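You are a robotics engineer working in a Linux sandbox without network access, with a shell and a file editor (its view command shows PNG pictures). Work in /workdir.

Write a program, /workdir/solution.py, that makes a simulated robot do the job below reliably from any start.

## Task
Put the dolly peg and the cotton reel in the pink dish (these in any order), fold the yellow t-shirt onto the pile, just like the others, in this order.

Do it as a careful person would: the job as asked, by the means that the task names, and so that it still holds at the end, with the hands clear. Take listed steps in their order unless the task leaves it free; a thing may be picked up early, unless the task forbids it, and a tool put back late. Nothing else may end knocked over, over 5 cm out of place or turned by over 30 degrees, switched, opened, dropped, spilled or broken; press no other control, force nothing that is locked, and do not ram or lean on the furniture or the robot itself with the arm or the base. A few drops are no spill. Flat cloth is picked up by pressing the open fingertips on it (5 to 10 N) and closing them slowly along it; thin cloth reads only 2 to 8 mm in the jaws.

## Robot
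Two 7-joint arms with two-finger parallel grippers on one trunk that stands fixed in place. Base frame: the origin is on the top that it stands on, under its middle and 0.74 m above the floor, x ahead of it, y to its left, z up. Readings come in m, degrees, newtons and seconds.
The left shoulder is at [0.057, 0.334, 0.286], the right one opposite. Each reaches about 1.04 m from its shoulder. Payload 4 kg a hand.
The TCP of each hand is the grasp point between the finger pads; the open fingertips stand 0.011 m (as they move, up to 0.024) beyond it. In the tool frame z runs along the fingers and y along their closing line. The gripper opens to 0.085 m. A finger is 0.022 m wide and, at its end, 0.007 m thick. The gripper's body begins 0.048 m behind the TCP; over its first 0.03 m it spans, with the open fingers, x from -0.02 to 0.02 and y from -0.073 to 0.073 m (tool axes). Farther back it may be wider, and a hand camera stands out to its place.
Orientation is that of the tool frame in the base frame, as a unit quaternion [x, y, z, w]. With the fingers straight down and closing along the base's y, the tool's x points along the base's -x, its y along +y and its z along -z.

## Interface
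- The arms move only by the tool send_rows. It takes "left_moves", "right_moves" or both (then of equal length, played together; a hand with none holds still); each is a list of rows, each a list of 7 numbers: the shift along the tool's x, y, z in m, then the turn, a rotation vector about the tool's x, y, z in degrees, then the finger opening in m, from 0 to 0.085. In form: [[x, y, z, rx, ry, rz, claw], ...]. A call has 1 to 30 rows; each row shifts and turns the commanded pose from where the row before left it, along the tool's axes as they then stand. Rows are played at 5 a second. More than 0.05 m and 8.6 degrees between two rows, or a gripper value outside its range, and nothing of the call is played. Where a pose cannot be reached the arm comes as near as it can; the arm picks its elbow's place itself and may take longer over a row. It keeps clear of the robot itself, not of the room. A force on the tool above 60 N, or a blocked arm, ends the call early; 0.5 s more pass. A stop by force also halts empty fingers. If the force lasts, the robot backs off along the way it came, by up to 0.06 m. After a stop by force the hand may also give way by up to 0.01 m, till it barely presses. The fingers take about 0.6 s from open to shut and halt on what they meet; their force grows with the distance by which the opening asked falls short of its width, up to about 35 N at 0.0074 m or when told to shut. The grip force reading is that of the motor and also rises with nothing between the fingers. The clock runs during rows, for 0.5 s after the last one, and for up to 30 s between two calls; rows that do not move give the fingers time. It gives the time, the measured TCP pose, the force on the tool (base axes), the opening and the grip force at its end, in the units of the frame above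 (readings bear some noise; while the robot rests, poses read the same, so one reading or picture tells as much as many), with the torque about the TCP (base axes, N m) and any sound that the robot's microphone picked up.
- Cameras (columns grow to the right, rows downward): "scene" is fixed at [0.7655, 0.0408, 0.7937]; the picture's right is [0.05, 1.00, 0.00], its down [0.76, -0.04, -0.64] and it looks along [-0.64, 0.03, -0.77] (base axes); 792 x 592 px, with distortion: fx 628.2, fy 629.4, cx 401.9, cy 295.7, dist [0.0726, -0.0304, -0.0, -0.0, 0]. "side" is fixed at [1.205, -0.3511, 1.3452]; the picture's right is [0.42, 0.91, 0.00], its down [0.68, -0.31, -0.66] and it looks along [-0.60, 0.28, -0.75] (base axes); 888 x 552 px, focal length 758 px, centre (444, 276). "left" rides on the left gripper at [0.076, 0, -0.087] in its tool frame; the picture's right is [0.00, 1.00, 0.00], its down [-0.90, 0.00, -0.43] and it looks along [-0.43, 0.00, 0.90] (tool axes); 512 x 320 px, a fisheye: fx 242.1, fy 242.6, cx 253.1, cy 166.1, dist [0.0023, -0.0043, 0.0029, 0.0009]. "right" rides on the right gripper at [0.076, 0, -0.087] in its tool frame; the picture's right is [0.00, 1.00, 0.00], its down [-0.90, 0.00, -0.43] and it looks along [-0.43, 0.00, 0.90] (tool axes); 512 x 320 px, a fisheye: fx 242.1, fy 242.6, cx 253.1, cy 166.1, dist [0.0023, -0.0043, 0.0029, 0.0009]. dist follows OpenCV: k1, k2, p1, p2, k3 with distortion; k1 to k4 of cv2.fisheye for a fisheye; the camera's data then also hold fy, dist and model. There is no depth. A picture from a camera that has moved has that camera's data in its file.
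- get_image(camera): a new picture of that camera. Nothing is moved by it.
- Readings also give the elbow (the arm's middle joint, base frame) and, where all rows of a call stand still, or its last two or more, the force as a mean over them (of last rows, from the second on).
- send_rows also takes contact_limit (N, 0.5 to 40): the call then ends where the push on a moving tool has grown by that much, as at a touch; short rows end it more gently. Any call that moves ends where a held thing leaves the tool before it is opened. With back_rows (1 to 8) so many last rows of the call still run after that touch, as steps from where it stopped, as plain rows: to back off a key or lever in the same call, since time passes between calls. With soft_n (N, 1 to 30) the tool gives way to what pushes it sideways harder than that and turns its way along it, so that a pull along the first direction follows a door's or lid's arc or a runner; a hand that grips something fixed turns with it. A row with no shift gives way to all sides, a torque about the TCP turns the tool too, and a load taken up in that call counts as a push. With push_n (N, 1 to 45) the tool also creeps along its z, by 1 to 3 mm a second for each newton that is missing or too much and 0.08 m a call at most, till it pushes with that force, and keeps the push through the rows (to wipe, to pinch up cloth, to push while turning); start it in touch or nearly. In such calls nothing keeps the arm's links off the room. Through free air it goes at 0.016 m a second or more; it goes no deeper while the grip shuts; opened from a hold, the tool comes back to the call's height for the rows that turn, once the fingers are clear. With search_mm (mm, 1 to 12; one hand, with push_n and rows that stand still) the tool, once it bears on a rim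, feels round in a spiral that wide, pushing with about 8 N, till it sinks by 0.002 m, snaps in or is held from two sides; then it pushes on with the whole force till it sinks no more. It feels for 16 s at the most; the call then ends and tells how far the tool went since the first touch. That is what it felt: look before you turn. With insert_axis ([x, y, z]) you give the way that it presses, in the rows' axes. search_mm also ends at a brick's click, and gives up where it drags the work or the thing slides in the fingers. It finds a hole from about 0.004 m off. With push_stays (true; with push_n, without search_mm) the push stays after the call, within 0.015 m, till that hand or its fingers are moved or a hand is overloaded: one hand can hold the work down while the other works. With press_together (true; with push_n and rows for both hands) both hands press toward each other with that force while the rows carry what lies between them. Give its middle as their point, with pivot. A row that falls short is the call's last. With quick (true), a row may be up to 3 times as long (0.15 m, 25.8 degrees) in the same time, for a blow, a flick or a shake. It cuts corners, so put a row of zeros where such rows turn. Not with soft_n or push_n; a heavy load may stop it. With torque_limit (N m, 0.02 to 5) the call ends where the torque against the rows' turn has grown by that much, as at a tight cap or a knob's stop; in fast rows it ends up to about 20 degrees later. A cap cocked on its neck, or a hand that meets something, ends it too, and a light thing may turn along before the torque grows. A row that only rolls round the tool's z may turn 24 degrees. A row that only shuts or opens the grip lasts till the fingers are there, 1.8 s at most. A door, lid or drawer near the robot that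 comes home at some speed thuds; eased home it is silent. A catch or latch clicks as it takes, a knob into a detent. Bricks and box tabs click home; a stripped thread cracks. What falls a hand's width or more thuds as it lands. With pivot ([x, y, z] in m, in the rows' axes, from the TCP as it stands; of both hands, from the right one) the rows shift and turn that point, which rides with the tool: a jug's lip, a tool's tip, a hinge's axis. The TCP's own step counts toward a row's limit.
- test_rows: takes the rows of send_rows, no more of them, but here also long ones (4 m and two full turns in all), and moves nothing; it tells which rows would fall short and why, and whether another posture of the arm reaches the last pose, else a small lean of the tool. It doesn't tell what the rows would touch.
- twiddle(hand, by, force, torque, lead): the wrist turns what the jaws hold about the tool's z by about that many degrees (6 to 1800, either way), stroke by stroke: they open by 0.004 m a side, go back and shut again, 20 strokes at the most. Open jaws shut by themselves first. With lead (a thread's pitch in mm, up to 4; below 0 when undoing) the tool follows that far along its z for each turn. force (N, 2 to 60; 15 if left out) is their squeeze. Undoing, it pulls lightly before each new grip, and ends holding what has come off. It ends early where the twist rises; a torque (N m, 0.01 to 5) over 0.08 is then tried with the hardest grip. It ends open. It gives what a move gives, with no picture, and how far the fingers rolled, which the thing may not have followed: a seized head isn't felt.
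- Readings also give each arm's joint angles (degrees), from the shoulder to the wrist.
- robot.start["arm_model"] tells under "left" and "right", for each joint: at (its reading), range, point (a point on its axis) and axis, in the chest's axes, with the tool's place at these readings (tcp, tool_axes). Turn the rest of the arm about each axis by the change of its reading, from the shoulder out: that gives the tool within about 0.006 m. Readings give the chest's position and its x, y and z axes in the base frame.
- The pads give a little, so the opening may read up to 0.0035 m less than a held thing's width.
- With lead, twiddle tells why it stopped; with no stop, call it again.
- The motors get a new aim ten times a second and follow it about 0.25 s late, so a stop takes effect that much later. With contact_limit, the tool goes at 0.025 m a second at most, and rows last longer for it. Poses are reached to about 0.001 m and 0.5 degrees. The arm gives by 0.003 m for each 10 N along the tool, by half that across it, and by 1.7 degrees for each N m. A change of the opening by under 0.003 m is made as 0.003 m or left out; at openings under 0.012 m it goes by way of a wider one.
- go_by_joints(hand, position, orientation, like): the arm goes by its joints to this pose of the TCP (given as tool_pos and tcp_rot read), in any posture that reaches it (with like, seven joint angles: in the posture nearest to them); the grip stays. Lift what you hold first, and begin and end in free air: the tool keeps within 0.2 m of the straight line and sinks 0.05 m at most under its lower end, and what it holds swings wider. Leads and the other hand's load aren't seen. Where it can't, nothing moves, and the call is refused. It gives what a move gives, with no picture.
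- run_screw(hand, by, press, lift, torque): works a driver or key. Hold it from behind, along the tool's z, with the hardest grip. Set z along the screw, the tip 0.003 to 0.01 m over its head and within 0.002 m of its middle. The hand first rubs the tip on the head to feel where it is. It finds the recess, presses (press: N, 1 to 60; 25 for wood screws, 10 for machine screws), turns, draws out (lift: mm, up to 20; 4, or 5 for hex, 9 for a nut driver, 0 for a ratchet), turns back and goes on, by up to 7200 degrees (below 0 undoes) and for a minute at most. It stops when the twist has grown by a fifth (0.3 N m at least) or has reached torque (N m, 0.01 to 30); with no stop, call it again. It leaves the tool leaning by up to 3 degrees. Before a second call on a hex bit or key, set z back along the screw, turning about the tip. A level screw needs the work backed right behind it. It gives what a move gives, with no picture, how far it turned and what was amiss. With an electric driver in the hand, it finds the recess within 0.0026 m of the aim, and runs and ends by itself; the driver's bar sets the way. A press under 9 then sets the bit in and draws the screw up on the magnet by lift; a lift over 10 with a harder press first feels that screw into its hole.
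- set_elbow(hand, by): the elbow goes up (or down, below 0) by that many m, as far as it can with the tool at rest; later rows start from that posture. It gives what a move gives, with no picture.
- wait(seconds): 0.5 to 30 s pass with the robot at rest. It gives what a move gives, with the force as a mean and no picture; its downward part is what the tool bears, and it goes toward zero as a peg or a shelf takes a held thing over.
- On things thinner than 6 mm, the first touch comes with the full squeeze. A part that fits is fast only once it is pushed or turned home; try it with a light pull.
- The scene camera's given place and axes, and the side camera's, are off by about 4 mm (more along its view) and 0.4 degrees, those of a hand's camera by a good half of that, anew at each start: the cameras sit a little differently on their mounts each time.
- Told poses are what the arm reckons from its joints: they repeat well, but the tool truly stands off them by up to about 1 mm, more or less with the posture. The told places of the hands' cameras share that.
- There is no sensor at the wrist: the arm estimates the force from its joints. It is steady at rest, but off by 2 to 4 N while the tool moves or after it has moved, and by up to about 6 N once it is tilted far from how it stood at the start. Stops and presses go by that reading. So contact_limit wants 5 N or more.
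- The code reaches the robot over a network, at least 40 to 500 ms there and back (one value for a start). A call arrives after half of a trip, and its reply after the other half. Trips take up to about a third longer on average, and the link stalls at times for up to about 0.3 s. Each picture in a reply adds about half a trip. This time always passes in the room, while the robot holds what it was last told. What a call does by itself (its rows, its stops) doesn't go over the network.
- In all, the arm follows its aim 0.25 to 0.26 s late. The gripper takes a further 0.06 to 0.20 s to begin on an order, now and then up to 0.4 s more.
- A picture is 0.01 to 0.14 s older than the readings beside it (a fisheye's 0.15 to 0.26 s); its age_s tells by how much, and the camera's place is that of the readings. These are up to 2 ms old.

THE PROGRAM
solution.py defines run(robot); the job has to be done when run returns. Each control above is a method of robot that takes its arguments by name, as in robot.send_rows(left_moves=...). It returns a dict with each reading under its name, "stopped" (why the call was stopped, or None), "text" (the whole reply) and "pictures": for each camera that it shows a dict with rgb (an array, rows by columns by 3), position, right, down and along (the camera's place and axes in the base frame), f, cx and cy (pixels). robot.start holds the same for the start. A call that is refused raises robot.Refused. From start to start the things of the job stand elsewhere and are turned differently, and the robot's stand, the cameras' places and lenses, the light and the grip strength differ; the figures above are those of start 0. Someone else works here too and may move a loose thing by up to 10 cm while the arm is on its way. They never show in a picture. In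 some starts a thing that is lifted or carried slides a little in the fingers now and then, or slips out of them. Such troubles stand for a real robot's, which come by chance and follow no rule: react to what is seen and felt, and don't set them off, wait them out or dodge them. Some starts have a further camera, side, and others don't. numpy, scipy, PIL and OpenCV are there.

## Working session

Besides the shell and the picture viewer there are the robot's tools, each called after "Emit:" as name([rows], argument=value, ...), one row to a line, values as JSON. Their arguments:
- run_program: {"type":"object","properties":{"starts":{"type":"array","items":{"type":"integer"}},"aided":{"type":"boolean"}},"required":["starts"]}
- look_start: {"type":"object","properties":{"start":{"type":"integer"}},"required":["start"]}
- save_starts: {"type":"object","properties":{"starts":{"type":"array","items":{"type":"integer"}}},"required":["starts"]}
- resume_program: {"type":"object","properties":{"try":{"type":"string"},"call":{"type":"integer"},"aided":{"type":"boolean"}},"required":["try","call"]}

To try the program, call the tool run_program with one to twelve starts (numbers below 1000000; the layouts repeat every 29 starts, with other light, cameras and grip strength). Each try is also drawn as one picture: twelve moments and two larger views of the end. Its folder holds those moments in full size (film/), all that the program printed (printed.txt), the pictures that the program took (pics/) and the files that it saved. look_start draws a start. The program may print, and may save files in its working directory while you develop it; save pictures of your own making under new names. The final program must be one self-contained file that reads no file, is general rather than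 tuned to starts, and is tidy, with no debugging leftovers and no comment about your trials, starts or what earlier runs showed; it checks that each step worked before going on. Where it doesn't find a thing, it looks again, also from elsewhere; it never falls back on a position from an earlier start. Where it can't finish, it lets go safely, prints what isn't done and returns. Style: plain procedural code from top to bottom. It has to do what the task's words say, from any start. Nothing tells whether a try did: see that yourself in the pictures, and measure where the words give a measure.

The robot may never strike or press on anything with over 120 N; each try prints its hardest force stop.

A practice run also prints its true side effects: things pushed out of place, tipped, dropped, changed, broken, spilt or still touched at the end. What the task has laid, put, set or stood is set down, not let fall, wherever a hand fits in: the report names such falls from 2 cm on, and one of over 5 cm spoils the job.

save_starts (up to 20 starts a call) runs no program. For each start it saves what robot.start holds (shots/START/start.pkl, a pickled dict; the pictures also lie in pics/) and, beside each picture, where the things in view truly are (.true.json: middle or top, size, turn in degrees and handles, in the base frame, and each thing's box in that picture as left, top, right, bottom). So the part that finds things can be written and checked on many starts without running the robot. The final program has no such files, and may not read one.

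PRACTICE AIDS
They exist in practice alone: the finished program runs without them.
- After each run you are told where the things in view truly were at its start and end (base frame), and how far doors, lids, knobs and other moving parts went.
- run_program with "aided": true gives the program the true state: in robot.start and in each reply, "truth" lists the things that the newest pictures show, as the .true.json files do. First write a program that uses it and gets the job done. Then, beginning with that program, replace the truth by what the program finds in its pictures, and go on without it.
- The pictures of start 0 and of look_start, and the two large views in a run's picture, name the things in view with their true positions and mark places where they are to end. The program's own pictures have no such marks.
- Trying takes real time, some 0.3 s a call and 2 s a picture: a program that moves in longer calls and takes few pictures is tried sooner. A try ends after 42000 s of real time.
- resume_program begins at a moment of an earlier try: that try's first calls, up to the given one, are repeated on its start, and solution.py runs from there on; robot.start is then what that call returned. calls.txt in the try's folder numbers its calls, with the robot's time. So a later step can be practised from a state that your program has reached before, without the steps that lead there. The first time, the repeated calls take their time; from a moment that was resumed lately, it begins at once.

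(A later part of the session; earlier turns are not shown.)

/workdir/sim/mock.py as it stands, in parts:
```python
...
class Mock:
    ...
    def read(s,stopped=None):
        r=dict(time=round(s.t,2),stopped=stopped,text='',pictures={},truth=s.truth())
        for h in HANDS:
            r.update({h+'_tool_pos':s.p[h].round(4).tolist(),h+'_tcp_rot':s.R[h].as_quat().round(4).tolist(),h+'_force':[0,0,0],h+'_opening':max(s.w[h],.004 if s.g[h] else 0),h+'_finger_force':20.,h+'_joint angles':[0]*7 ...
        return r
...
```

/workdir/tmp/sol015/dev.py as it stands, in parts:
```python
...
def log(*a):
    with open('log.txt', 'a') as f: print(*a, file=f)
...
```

```bash
cd /workdir/tmp; python - <<'EOF'
import cv2,glob,numpy as np,json
rows=[]
for r in ['014_start5','014_start22','015_start15']:
    d='/workdir/runs/'+r;ims=[]
    f=sorted(glob.glob(d+'/v*_end_cam.png'))[0];v=int(f.split('/v')[-1][:2])
    L=open(d+'/log.txt').read().split('\n')
    k=[l for l in L if 'take_picture/look_over/lies_neatly' in l][-1];n=int(k.split()[0])
    pics=[p for p in sorted(glob.glob(d+'/pics/*.png')) if 'left' in p or 'right' in p]
    cnt=sum(1 for l in L[:L.index(k)+1] if "{'camera'" in l)
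    allp=sorted(glob.glob(d+'/pics/*.png'));allp=[p for p in allp if not p.split('/')[-1].startswith('000')]
    for g in [glob.glob(d+'/v%02d_down_cam.png'%(v-1))[0],f,allp[cnt-1],f.replace('cam','top')]:
        im=cv2.imread(g)
        hsv=cv2.cvtColor(im,cv2.COLOR_BGR2HSV);m=(hsv[...,0]>19)&(hsv[...,0]<35)&(hsv[...,1]>160)
        k_,l_,s,c=cv2.connectedComponentsWithStats(m.astype('u1'));j=1+s[1:,4].argmax();x,y,w,h=s[j,:4];rr=int(max(w,h)*.7);cx,cy=x+w//2,y+h//2
        P=cv2.copyMakeBorder(im,400,400,400,400,0);c=P[cy+400-rr:cy+400+rr,cx+400-rr:cx+400+rr];ims.append(cv2.resize(c,(470,470),interpolation=cv2.INTER_CUBIC))
    rows.append(np.hstack(ims))
cv2.imwrite('o.png',np.vstack(rows))
EOF
```

```text
(no output)
```

View /workdir/tmp/o.png

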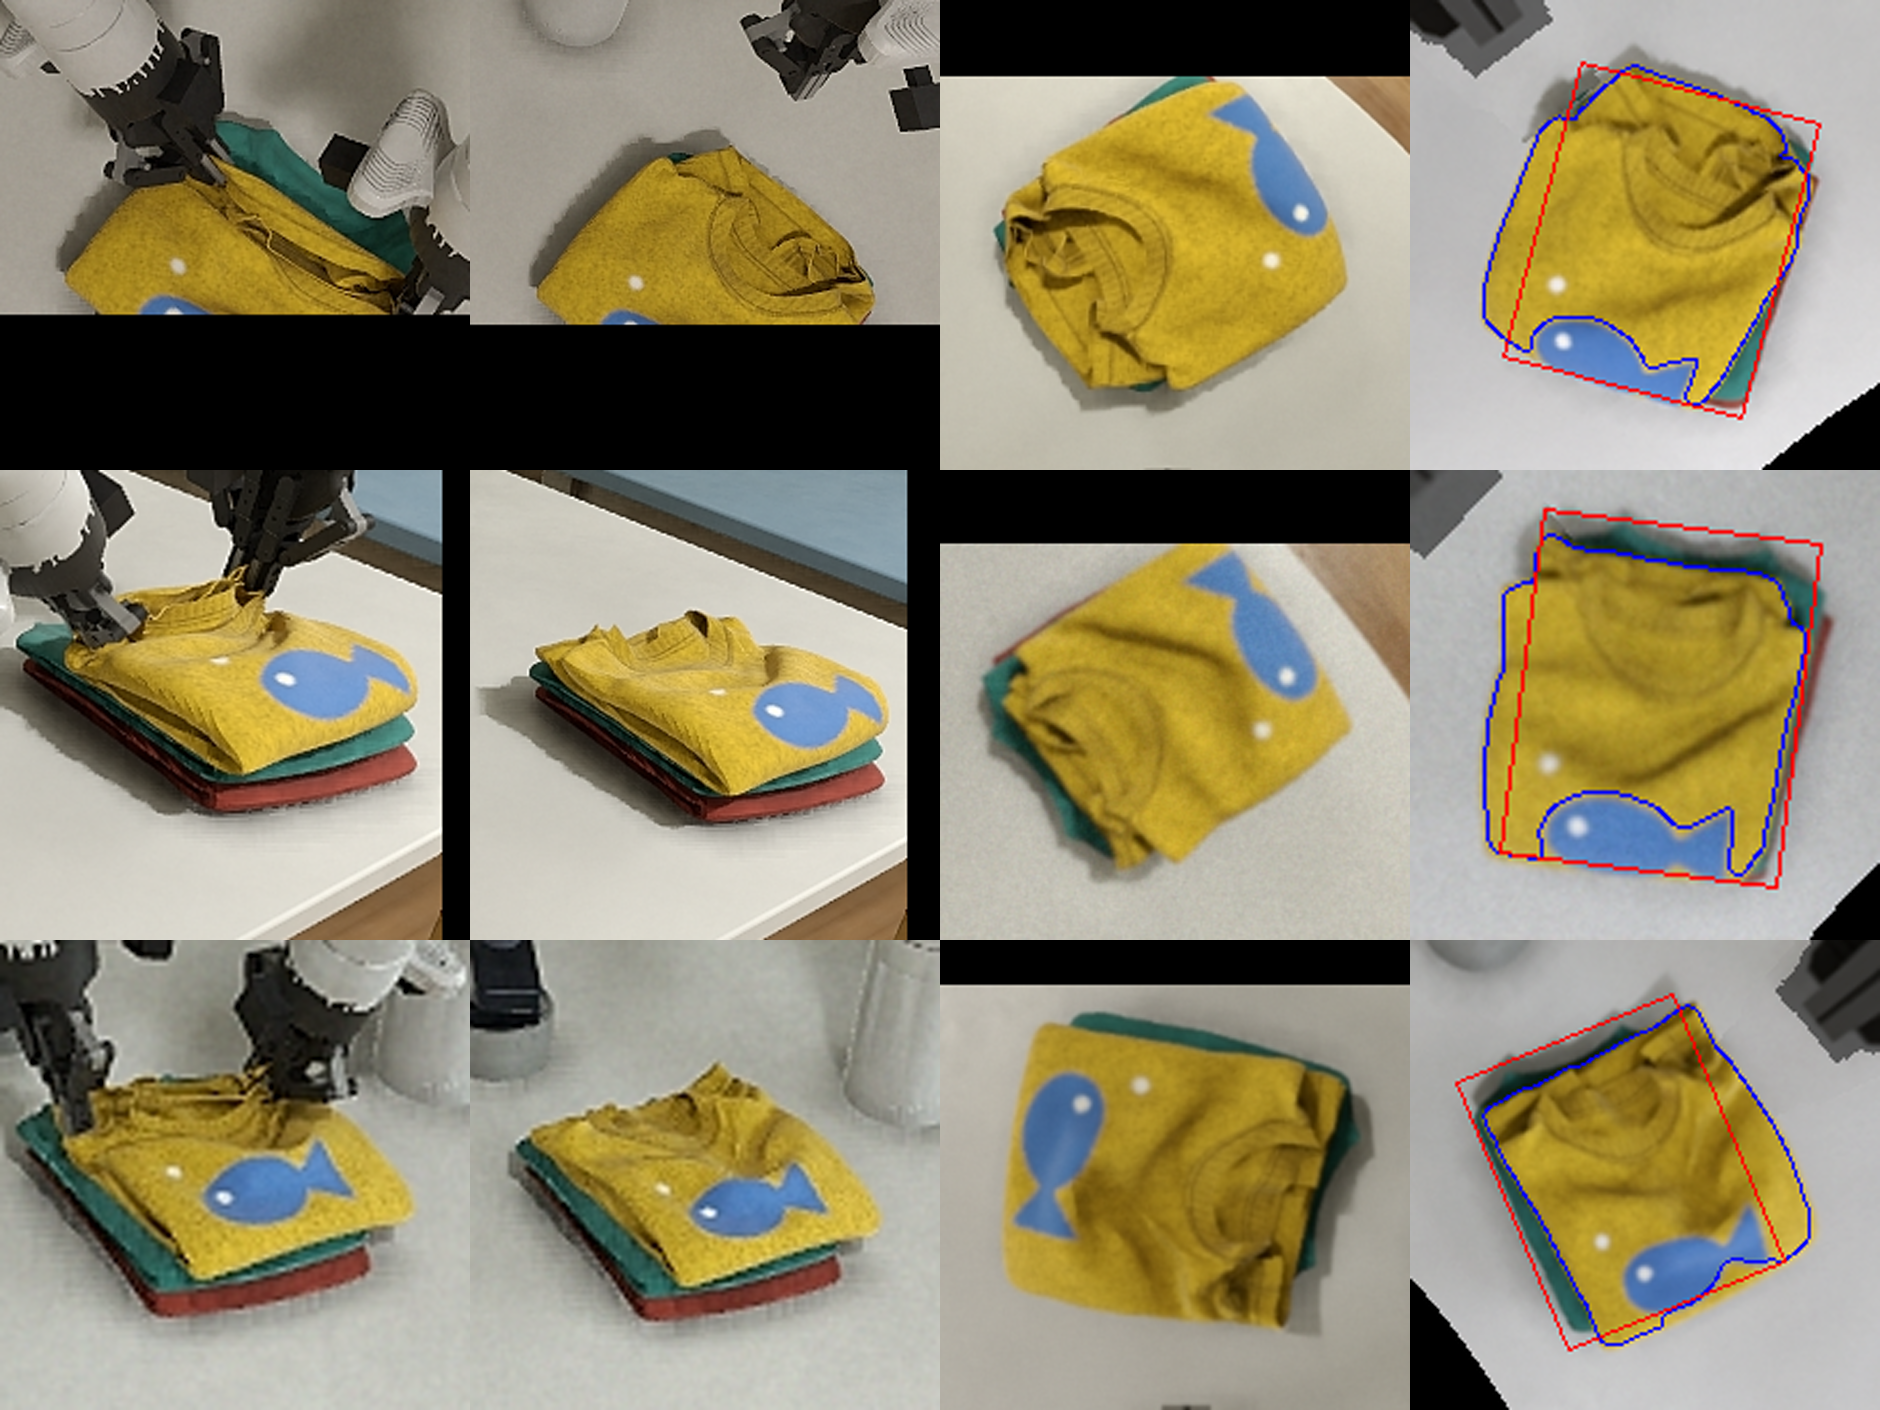

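```bash
cd /workdir/runs; awk '/^SHOW side -1 0.78 0.17 0.279/{p=1} p' 015_start10/log.txt | grep -vE "take_picture|show/" | cut -c1-230 | head -50; echo; awk '/^SHOW tee/{p=1} p' 015_start14/log.txt | grep -vE "take_picture|show/" | cut -c1-260 | head -50
```

```text
SHOW side -1 0.78 0.17 0.279 {'centre': [0.299, 0.381, 0.009], 'own_corners': [[0.173, 0.508, 0.023], [0.256, 0.357, 0.003], [0.181, 0.19, 0.006], [0.499, 0.497, 0.006]], 'neck': [0.395, 0.257, 0.002], 'lies_open': 0.58, 'top_z': 
100 t=223.2 real=4924 trail/draw_out/spread {'left_moves': 1, 'right_moves': 1}
      l [0.3584, 0.3623, 0.4223] F[0.3, -0.2, 1.6] o0.0 g20.4 q[-12, -2, -5, 87, 0, 95, 2]
      r [0.4597, -0.2605, 0.3837] F[1.5, 1.1, -0.7] o0.0 g21.3 q[16, 13, 8, 78, -2, 90, -8]
101 t=226.0 real=4951 pinch/trail/draw_out {'left_moves': 10}
      l [0.4716, 0.4889, 0.0355] F[-0.6, 0.5, 1.9] o0.04 g0.1 q[-21, 40, 1, 107, -1, 33, 16]
PINCH ((1, 0.5, 0), 5.5)
102 t=228.0 real=5020 pinch/trail/draw_out {'left_moves': 3, 'push_n': 5.5}
      l [0.4723, 0.4887, 0.0326] F[0.3, 0.6, 1.8] o0.0 g22.0 q[-21, 40, 1, 107, -1, 33, 16]
103 t=229.7 real=5069 pinch/trail/draw_out {'left_moves': 4}
      l [0.4637, 0.4806, 0.0355] F[-0.2, -0.5, 1.7] o0.04 g0.0 q[-20, 39, 1, 109, -1, 32, 15]
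PINCH ((1, 0.75, 0.5, 0.25, 0), 8)
104 t=237.0 real=5354 pinch/trail/draw_out {'left_moves': 5, 'push_n': 8}
      l [0.4646, 0.4816, 0.0263] F[0.3, -1.5, 9.3] o0.0004 g1.3 q[-20, 40, 1, 109, -1, 30, 15]
105 t=238.8 real=5406 pinch/trail/draw_out {'left_moves': 5}
      l [0.4526, 0.4736, 0.0324] F[1.2, 0.5, 1.0] o0.04 g0.1 q[-20, 39, 0, 111, 0, 31, 15]
PINCH ((1, 0.75, 0.5, 0), 8)
106 t=241.3 real=5494 pinch/trail/draw_out {'left_moves': 4, 'push_n': 8}
      l [0.4528, 0.4737, 0.0261] F[-0.5, 0.5, 8.9] o0.0 g19.9 q[-20, 40, 0, 111, 0, 30, 15]
107 t=243.1 real=5567 let_go/put_down/fold_sides {'left_moves': 1}
      l [0.4528, 0.4736, 0.0264] F[0.8, 0.7, 2.7] o0.0299 g0.1 q[-20, 40, 0, 111, 0, 30, 15]
108 t=244.5 real=5605 let_go/put_down/fold_sides {'left_moves': 3}
      l [0.4527, 0.4733, 0.1338] F[-0.3, -0.4, 1.4] o0.0299 g0.1 q[-20, 27, 1, 106, 0, 47, 15]
109 t=246.9 real=5618 look_over/fold_sides/fold_shirt {'left_moves': 8, 'right_moves': 8}
      l [0.356, 0.3625, 0.4221] F[0.4, 0.5, 0.9] o0.0 g21.6 q[-10, -2, -4, 87, 0, 95, 1]
      r [0.4593, -0.26, 0.3833] F[1.1, 0.7, -0.8] o0.0 g21.9 q[16, 12, 8, 78, -2, 89, -8]
SHOW side 1 0.45 0.96 0.285 {'centre': [0.3, 0.381, 0.009], 'own_corners': [[0.173, 0.508, 0.023], [0.256, 0.357, 0.003], [0.183, 0.188, 0.006], [0.501, 0.498, 0.004]], 'neck': [0.396, 0.258, 0.002], 'lies_open': 0.57, 'top_z': 0.
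SHOW side -1 0.78 0.17 0.280 {'centre': [0.3, 0.381, 0.009], 'own_corners': [[0.173, 0.508, 0.023], [0.256, 0.357, 0.003], [0.183, 0.188, 0.006], [0.501, 0.498, 0.004]], 'neck': [0.396, 0.258, 0.002], 'lies_open': 0.57, 'top_z': 0
112 t=249.1 real=5633 trail/draw_out/spread {'left_moves': 1, 'right_moves': 1}
      l [0.3573, 0.3631, 0.4221] F[0.1, 1.1, 0.5] o0.0 g21.5 q[-10, -2, -4, 87, 0, 94, 1]
      r [0.4605, -0.2609, 0.3846] F[-0.4, 1.5, -0.7] o0.0 g22.2 q[16, 12, 8, 78, -2, 89, -8]
113 t=252.6 real=5679 pinch/trail/draw_out {'left_moves': 10}
      l [0.4768, 0.4888, 0.0358] F[2.0, 0.8, 1.5] o0.04 g0.1 q[-20, 40, 2, 106, -2, 34, 16]
PINCH ((1, 0), 8)
114 t=254.2 real=5729 pinch/trail/draw_out {'left_moves': 2, 'push_n': 8}
      l [0.4768, 0.489, 0.0326] F[2.1, 0.2, 1.8] o0.0 g21.7 q[-20, 41, 2, 106, -2, 34, 16]
115 t=255.9 real=5770 pinch/trail/draw_out {'left_moves': 4}
      l [0.4665, 0.4842, 0.036] F[-1.4, -0.7, -0.1] o0.04 g0.0 q[-20, 39, 2, 108, -2, 32, 16]
PINCH ((1, 0.5, 0), 5.5)
116 t=257.9 real=5813 pinch/trail/draw_out {'left_moves': 3, 'push_n': 5.5}
      l [0.4657, 0.484, 0.0305] F[1.2, -0.9, 1.1] o0.0 g21.7 q[-20, 40, 2, 109, -2, 31, 16]
117 t=259.4 real=5843 pinch/trail/draw_out {'left_moves': 4}
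      l [0.4575, 0.4771, 0.0369] F[1.3, 0.1, 1.5] o0.04 g0.0 q[-19, 38, 2, 110, -2, 31, 16]
PINCH ((1, 0.75, 0.5, 0.25, 0), 8)
118 t=262.5 real=5931 pinch/trail/draw_out {'left_moves': 5, 'push_n': 8}
      l [0.4575, 0.477, 0.0261] F[-2.5, -0.7, 9.3] o0.0 g21.8 q[-20, 40, 1, 111, -2, 29, 16]
119 t=264.7 real=6020 let_go/put_down/fold_sides {'left_moves': 1}
      l [0.4575, 0.4768, 0.0266] F[-0.9, -0.8, 2.6] o0.0299 g0.1 q[-20, 40, 1, 111, -2, 30, 16]
120 t=266.1 real=6055 let_go/put_down/fold_sides {'left_moves': 3}
      l [0.4565, 0.4772, 0.1345] F[1.4, -0.3, 0.8] o0.0299 g0.1 q[-19, 27, 2, 106, -1, 47, 15]

SHOW tee 0.83 {'centre': [0.268, 0.009, 0.007], 'own_corners': [[0.16, -0.113, 0.027], [0.193, -0.173, 0.003], [0.461, -0.079, -0.035], [0.134, 0.208, 0.009]], 'neck': [0.386, 0.152, 0.002], 'lies_open': 0.67, 'top_z': 0.043}
pair 0.32 left [ 0.155  0.197  0.008 -0.    -0.489  0.   ] -> [ 0.24   0.145  0.018 -1.571] right [ 0.416  0.109  0.008  0.    -0.07   0.   ] -> [ 0.151 -0.18   0.018 -1.571]
grips [0.204 0.085 0.115 0.41 ] goal (array([0.21, 0.23]), -1.5707963267948966) spots [0.155 0.197 0.416 0.109]
123 t=258.0 real=4734 pinch/lay_flat/spread {'left_moves': 13, 'right_moves': 13}
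      l [0.1645, 0.1974, 0.0344] F[0.5, 0.2, 0.4] o0.0399 g0.1 q[26, 38, -2, 137, -22, 33, -7]
      r [0.4162, 0.1088, 0.0323] F[-1.9, -1.3, 2.4] o0.0399 g0.0 q[48, 53, -2, 76, -2, 53, -48]
PINCH ((1, 0.5, 0), 5.5)
124 t=269.0 real=5299 pinch/lay_flat/spread {'left_moves': 3, 'right_moves': 3, 'push_n': 5.5}
      l [0.1603, 0.1976, 0.0284] F[1.2, 0.1, 4.6] o0.0034 g5.6 q[26, 39, -3, 138, -23, 30, -6]
      r [0.4165, 0.1096, 0.0267] F[0.7, -2.3, 6.7] o0.0023 g3.5 q[48, 54, -2, 76, -2, 53, -48]
125 t=275.4 real=5586 carry/lay_flat/spread {'left_moves': 27, 'right_moves': 27}
      l [0.5416, 0.1436, 0.3239] F[-0.9, -3.2, 0.1] o0.003 g4.5 q[36, 28, 29, 68, -16, 85, 82]
      r [0.5398, -0.1806, 0.2347] F[-0.3, 5.5, 2.0] o0.0019 g2.4 q[31, 29, 24, 84, -15, 68, -94]
126 t=279.2 real=5773 carry/lay_flat/spread {'left_moves': 15, 'right_moves': 15}
      l [0.0202, 0.1367, 0.0396] F[2.7, -3.8, 1.4] o0.003 g4.9 q[60, 38, -11, 138, -29, 30, 48]
      r [0.1048, -0.1752, 0.0389] F[-0.8, 2.3, -0.2] o0.0023 g2.9 q[60, 36, 6, 137, -21, 35, -125]
SHOW laid {'centre': [0.204, -0.014, 0.007], 'own_corners': [[0.327, 0.157, 0.002], [0.458, -0.036, -0.002], [0.28, -0.186, 0.007], [0.009, 0.152, 0.011]], 'neck': [0.101, -0.119, 0.017], 'lies_open': 0.8, 'top_z': 0.036}
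128 t=282.5 real=5936 carry/lay_down/lay_flat {'left_moves': 10, 'right_moves': 10}
      l [0.239, 0.1461, 0.0411] F[-0.9, -3.3, 0.3] o0.003 g4.5 q[50, 29, 6, 136, -8, 20, 52]
      r [0.1568, -0.1734, 0.0398] F[0.7, 3.7, 1.7] o0.0023 g3.2 q[65, 33, 12, 136, -14, 32, -129]
SHOW down {'centre': [0.237, -0.013, 0.008], 'own_corners': [[0.327, 0.157, 0.002], [0.458, -0.036, -0.002], [0.28, -0.186, 0.007], [0.236, 0.156, 0.007]], 'neck': [0.187, -0.121, 0.016], 'lies_open': 0.64, 'top_z': 0.036}
130 t=284.8 real=6045 let_go/lay_down/lay_flat {'left_moves': 1, 'right_moves': 1}
      l [0.2387, 0.1462, 0.041] F[-0.6, 0.6, -0.2] o0.03 g0.0 q[50, 29, 6, 137, -8, 19, 52]
      r [0.1564, -0.1733, 0.0395] F[-1.4, 1.6, 1.4] o0.03 g0.0 q[65, 33, 13, 136, -14, 32, -130]
131 t=286.6 real=6115 let_go/lay_down/lay_flat {'left_moves': 4, 'right_moves': 4}
      l [0.2659, 0.1441, 0.1504] F[-0.9, 0.9, 0.4] o0.03 g0.0 q[50, 13, 8, 126, -2, 46, 50]
      r [0.1907, -0.1628, 0.1496] F[0.8, 1.0, 0.3] o0.03 g0.1 q[67, 18, 19, 125, -5, 59, -134]
132 t=290.5 real=6273 look_over/fold_sides/fold_shirt {'left_moves': 12, 'right_moves': 12}
      l [0.2856, -0.002, 0.4228] F[-0.6, 0.2, -0.7] o0.0 g18.3 q[61, 12, 7, 72, -1, 96, 2]
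      r [0.5398, -0.3003, 0.3828] F[-0.2, -0.4, 0.7] o0.0019 g23.7 q[0, 24, -6, 63, 3, 94, -8]
AGAIN
134 t=296.6 real=6516 carry/put_down/fold_shirt {'right_moves': 23}
      r [0.1209, -0.1754, 0.054] F[0.4, -0.2, 0.7] o0.0019 g23.6 q[56, 30, -14, 138, 11, 32, -83]
135 t=298.1 real=6595 let_go/put_down/fold_shirt {'right_moves': 1}
      r [0.1206, -0.1753, 0.0543] F[0.6, 0.1, 0.8] o0.03 g0.0 q[56, 30, -14, 138, 11, 32, -83]
   STRAIN right 1.15 3 / 4 [ 0.123 -0.17   0.142 -0.043 -0.139 -0.315]
136 t=300.2 real=6701 let_go/put_down/fold_shirt {'right_moves': 3}
      r [0.1272, -0.1629, 0.1643] F[-0.4, -0.8, 0.3] o0.03 g0.0 q[51, 13, -19, 128, 3, 59, -75]
   STRAIN left 1.17 0 / 8 [ 0.286 -0.002  0.399 -0.978  0.004 -0.002]
   STRAIN right 1.17 0 / 8 [ 0.124 -0.17   0.142 -0.043 -0.139 -0.315]
137 t=304.1 real=6717 rest/fold_shirt {'left_moves': 12, 'right_moves': 12}
      l [0.4602, 0.2589, 0.3834] F[-0.3, -0.2, -0.9] o0.0 g18.9 q[32, 13, 29, 78, -6, 90, -3]
      r [0.4595, -0.2574, 0.3847] F[0.3, -0.7, 3.2] o0.03 g0.0 q[16, 12, 7, 78, -1, 90, -9]
138 t=306.9 real=6727 stand_up/unwind/rest/fold_shirt {'hand': 'left'}
      l [0.4605, 0.2588, 0.3829] F[0.6, -0.9, 0.3] o0.0 g18.1 q[19, 13, 12, 78, -3, 90, -7]
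141 t=309.9 real=6742 look_at/find/find_shirt {'right_moves': 6}
      r [0.3389, -0.1119, 0.3113] F[0.4, -1.7, 2.4] o0.0 g19.6 q[33, 18, -7, 86, 2, 91, -2]
near shirt ((array([ 0.253, -0.177]), np.float64(3.1319774436321164)), np.float64(0.9996416412829242))
143 t=311.4 real=6749 look_over/find_shirt/fold_shirt {'right_moves': 1, 'left_moves': 1}
      l [0.4591, 0.2605, 0.3841] F[0.9, -0.8, -0.1] o0.0 g17.9 q[19, 12, 12, 78, -3, 90, -7]
```

```bash
cd /workdir/tmp; python cams.py 015 380 10:3,5,9,11,15 14:3,5t,6,7,9 26:3,4t,6,8,13 12:4,6,8,13,14
```

```text
10 3 side -1 0.78 0.17 0.279  [[0.173, 0.508, 0.023], [0.256, 0.357, 0.003], [0.181, 0.19, 0.006], [0.499, 0.497, 0.006]] [0.395, 0.257, 0.002]
10 5 side -1 0.78 0.17 0.280  [[0.173, 0.508, 0.023], [0.256, 0.357, 0.003], [0.183, 0.188, 0.006], [0.501, 0.498, 0.004]] [0.396, 0.258, 0.002]
10 9 side -1 0.78 0.15 0.279  [[0.173, 0.508, 0.023], [0.256, 0.357, 0.003], [0.183, 0.188, 0.006], [0.501, 0.498, 0.003]] [0.396, 0.258, 0.002]
10 11 side 1 0.53 1.00 0.239  [[0.401, 0.485, 0.001], [0.409, 0.196, 0.01], [0.187, 0.135, 0.007], [0.214, 0.594, 0.016]] [0.306, 0.361, 0.007]
10 15 side 1 0.55 0.94 0.255  [[0.195, 0.137, 0.002], [0.281, 0.302, 0.002], [0.176, 0.55, 0.02], [0.415, 0.27, 0.001]] [0.388, 0.49, 0.008]
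14 3 side 1 0.47 1.00 0.224  [[0.16, -0.113, 0.027], [0.193, -0.173, 0.003], [0.461, -0.079, -0.035], [0.134, 0.208, 0.009]] [0.386, 0.152, 0.002]
14 5 tee 0.83  [[0.16, -0.113, 0.027], [0.193, -0.173, 0.003], [0.461, -0.079, -0.035], [0.134, 0.208, 0.009]] [0.386, 0.152, 0.002]
14 6 laid  [[0.327, 0.157, 0.002], [0.458, -0.036, -0.002], [0.28, -0.186, 0.007], [0.009, 0.152, 0.011]] [0.101, -0.119, 0.017]
14 7 down  [[0.327, 0.157, 0.002], [0.458, -0.036, -0.002], [0.28, -0.186, 0.007], [0.236, 0.156, 0.007]] [0.187, -0.121, 0.016]
14 9 side 1 0.58 0.34 0.298  [[0.178, -0.124, 0.015], [0.22, -0.123, 0.003], [0.309, 0.171, 0.001], [0.395, 0.105, 0.008]] [0.206, 0.175, 0.049]
26 3 side 1 0.47 1.00 0.308  [[0.24, -0.121, 0.024], [0.216, -0.192, 0.002], [0.459, -0.04, -0.086], [0.143, 0.202, 0.012]] [0.384, 0.17, 0.002]
26 4 tee 0.80  [[0.24, -0.121, 0.024], [0.216, -0.192, 0.002], [0.459, -0.04, -0.086], [0.143, 0.202, 0.012]] [0.384, 0.17, 0.002]
26 6 side -1 0.41 0.92 0.253  [[0.332, -0.018, 0.002], [0.198, -0.202, 0.003], [0.165, -0.152, 0.008], [0.137, 0.207, 0.009]] [0.274, 0.033, 0.005]
26 8 side 1 0.65 0.29 0.222  [[0.358, -0.022, 0.004], [0.193, -0.176, 0.002], [0.396, -0.155, 0.006], [0.135, 0.234, 0.005]] [0.346, 0.098, 0.002]
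26 13 near 0.54 0.341  [[0.308, 0.251, 0.006], [0.119, 0.237, 0.002], [0.151, 0.053, 0.001], [0.324, -0.081, 0.011]] [0.21, -0.068, 0.006]
12 4 side 1 0.59 0.24 0.294  [[0.335, 0.223, 0.01], [0.156, 0.149, 0.022], [0.367, -0.084, 0.005], [0.351, -0.117, 0.009]] [0.129, -0.141, 0.022]
12 6 laid  [[0.125, 0.249, 0.034], [0.317, 0.103, 0.002], [0.112, -0.096, 0.018], [0.089, -0.117, 0.021]] [0.234, -0.16, 0.003]
12 8 near 0.41 0.382  [[0.178, 0.243, 0.014], [0.317, 0.102, 0.002], [0.207, -0.092, 0.011], [0.218, -0.112, 0.009]] [0.246, -0.165, 0.002]
12 13 side 1 0.71 0.10 0.278  [[0.185, -0.199, 0.01], [0.341, -0.041, 0.014], [0.138, 0.229, 0.022], [0.443, -0.088, 0.012]] [0.349, 0.147, 0.004]
12 14 side -1 0.44 0.50 0.221  [[0.185, -0.199, 0.01], [0.341, -0.041, 0.014], [0.138, 0.229, 0.022], [0.443, -0.088, 0.012]] [0.349, 0.147, 0.004][ WARN:0@0.011] global loadsave.cpp:275 findDecoder imread_('/workdir/runs/015_start10/v03_side_cam.png'): can't open/read file: check file path/integrity
[ WARN:0@0.012] global loadsave.cpp:275 findDecoder imread_('/workdir/runs/015_start10/v05_side_cam.png'): can't open/read file: check file path/integrity
[ WARN:0@0.012] global loadsave.cpp:275 findDecoder imread_('/workdir/runs/015_start10/v09_side_cam.png'): can't open/read file: check file path/integrity
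[ WARN:0@0.179] global loadsave.cpp:275 findDecoder imread_('/workdir/runs/015_start26/v06_side_cam.png'): can't open/read file: check file path/integrity
[ WARN:0@0.284] global loadsave.cpp:275 findDecoder imread_('/workdir/runs/015_start12/v14_side_cam.png'): can't open/read file: check file path/integrity
```

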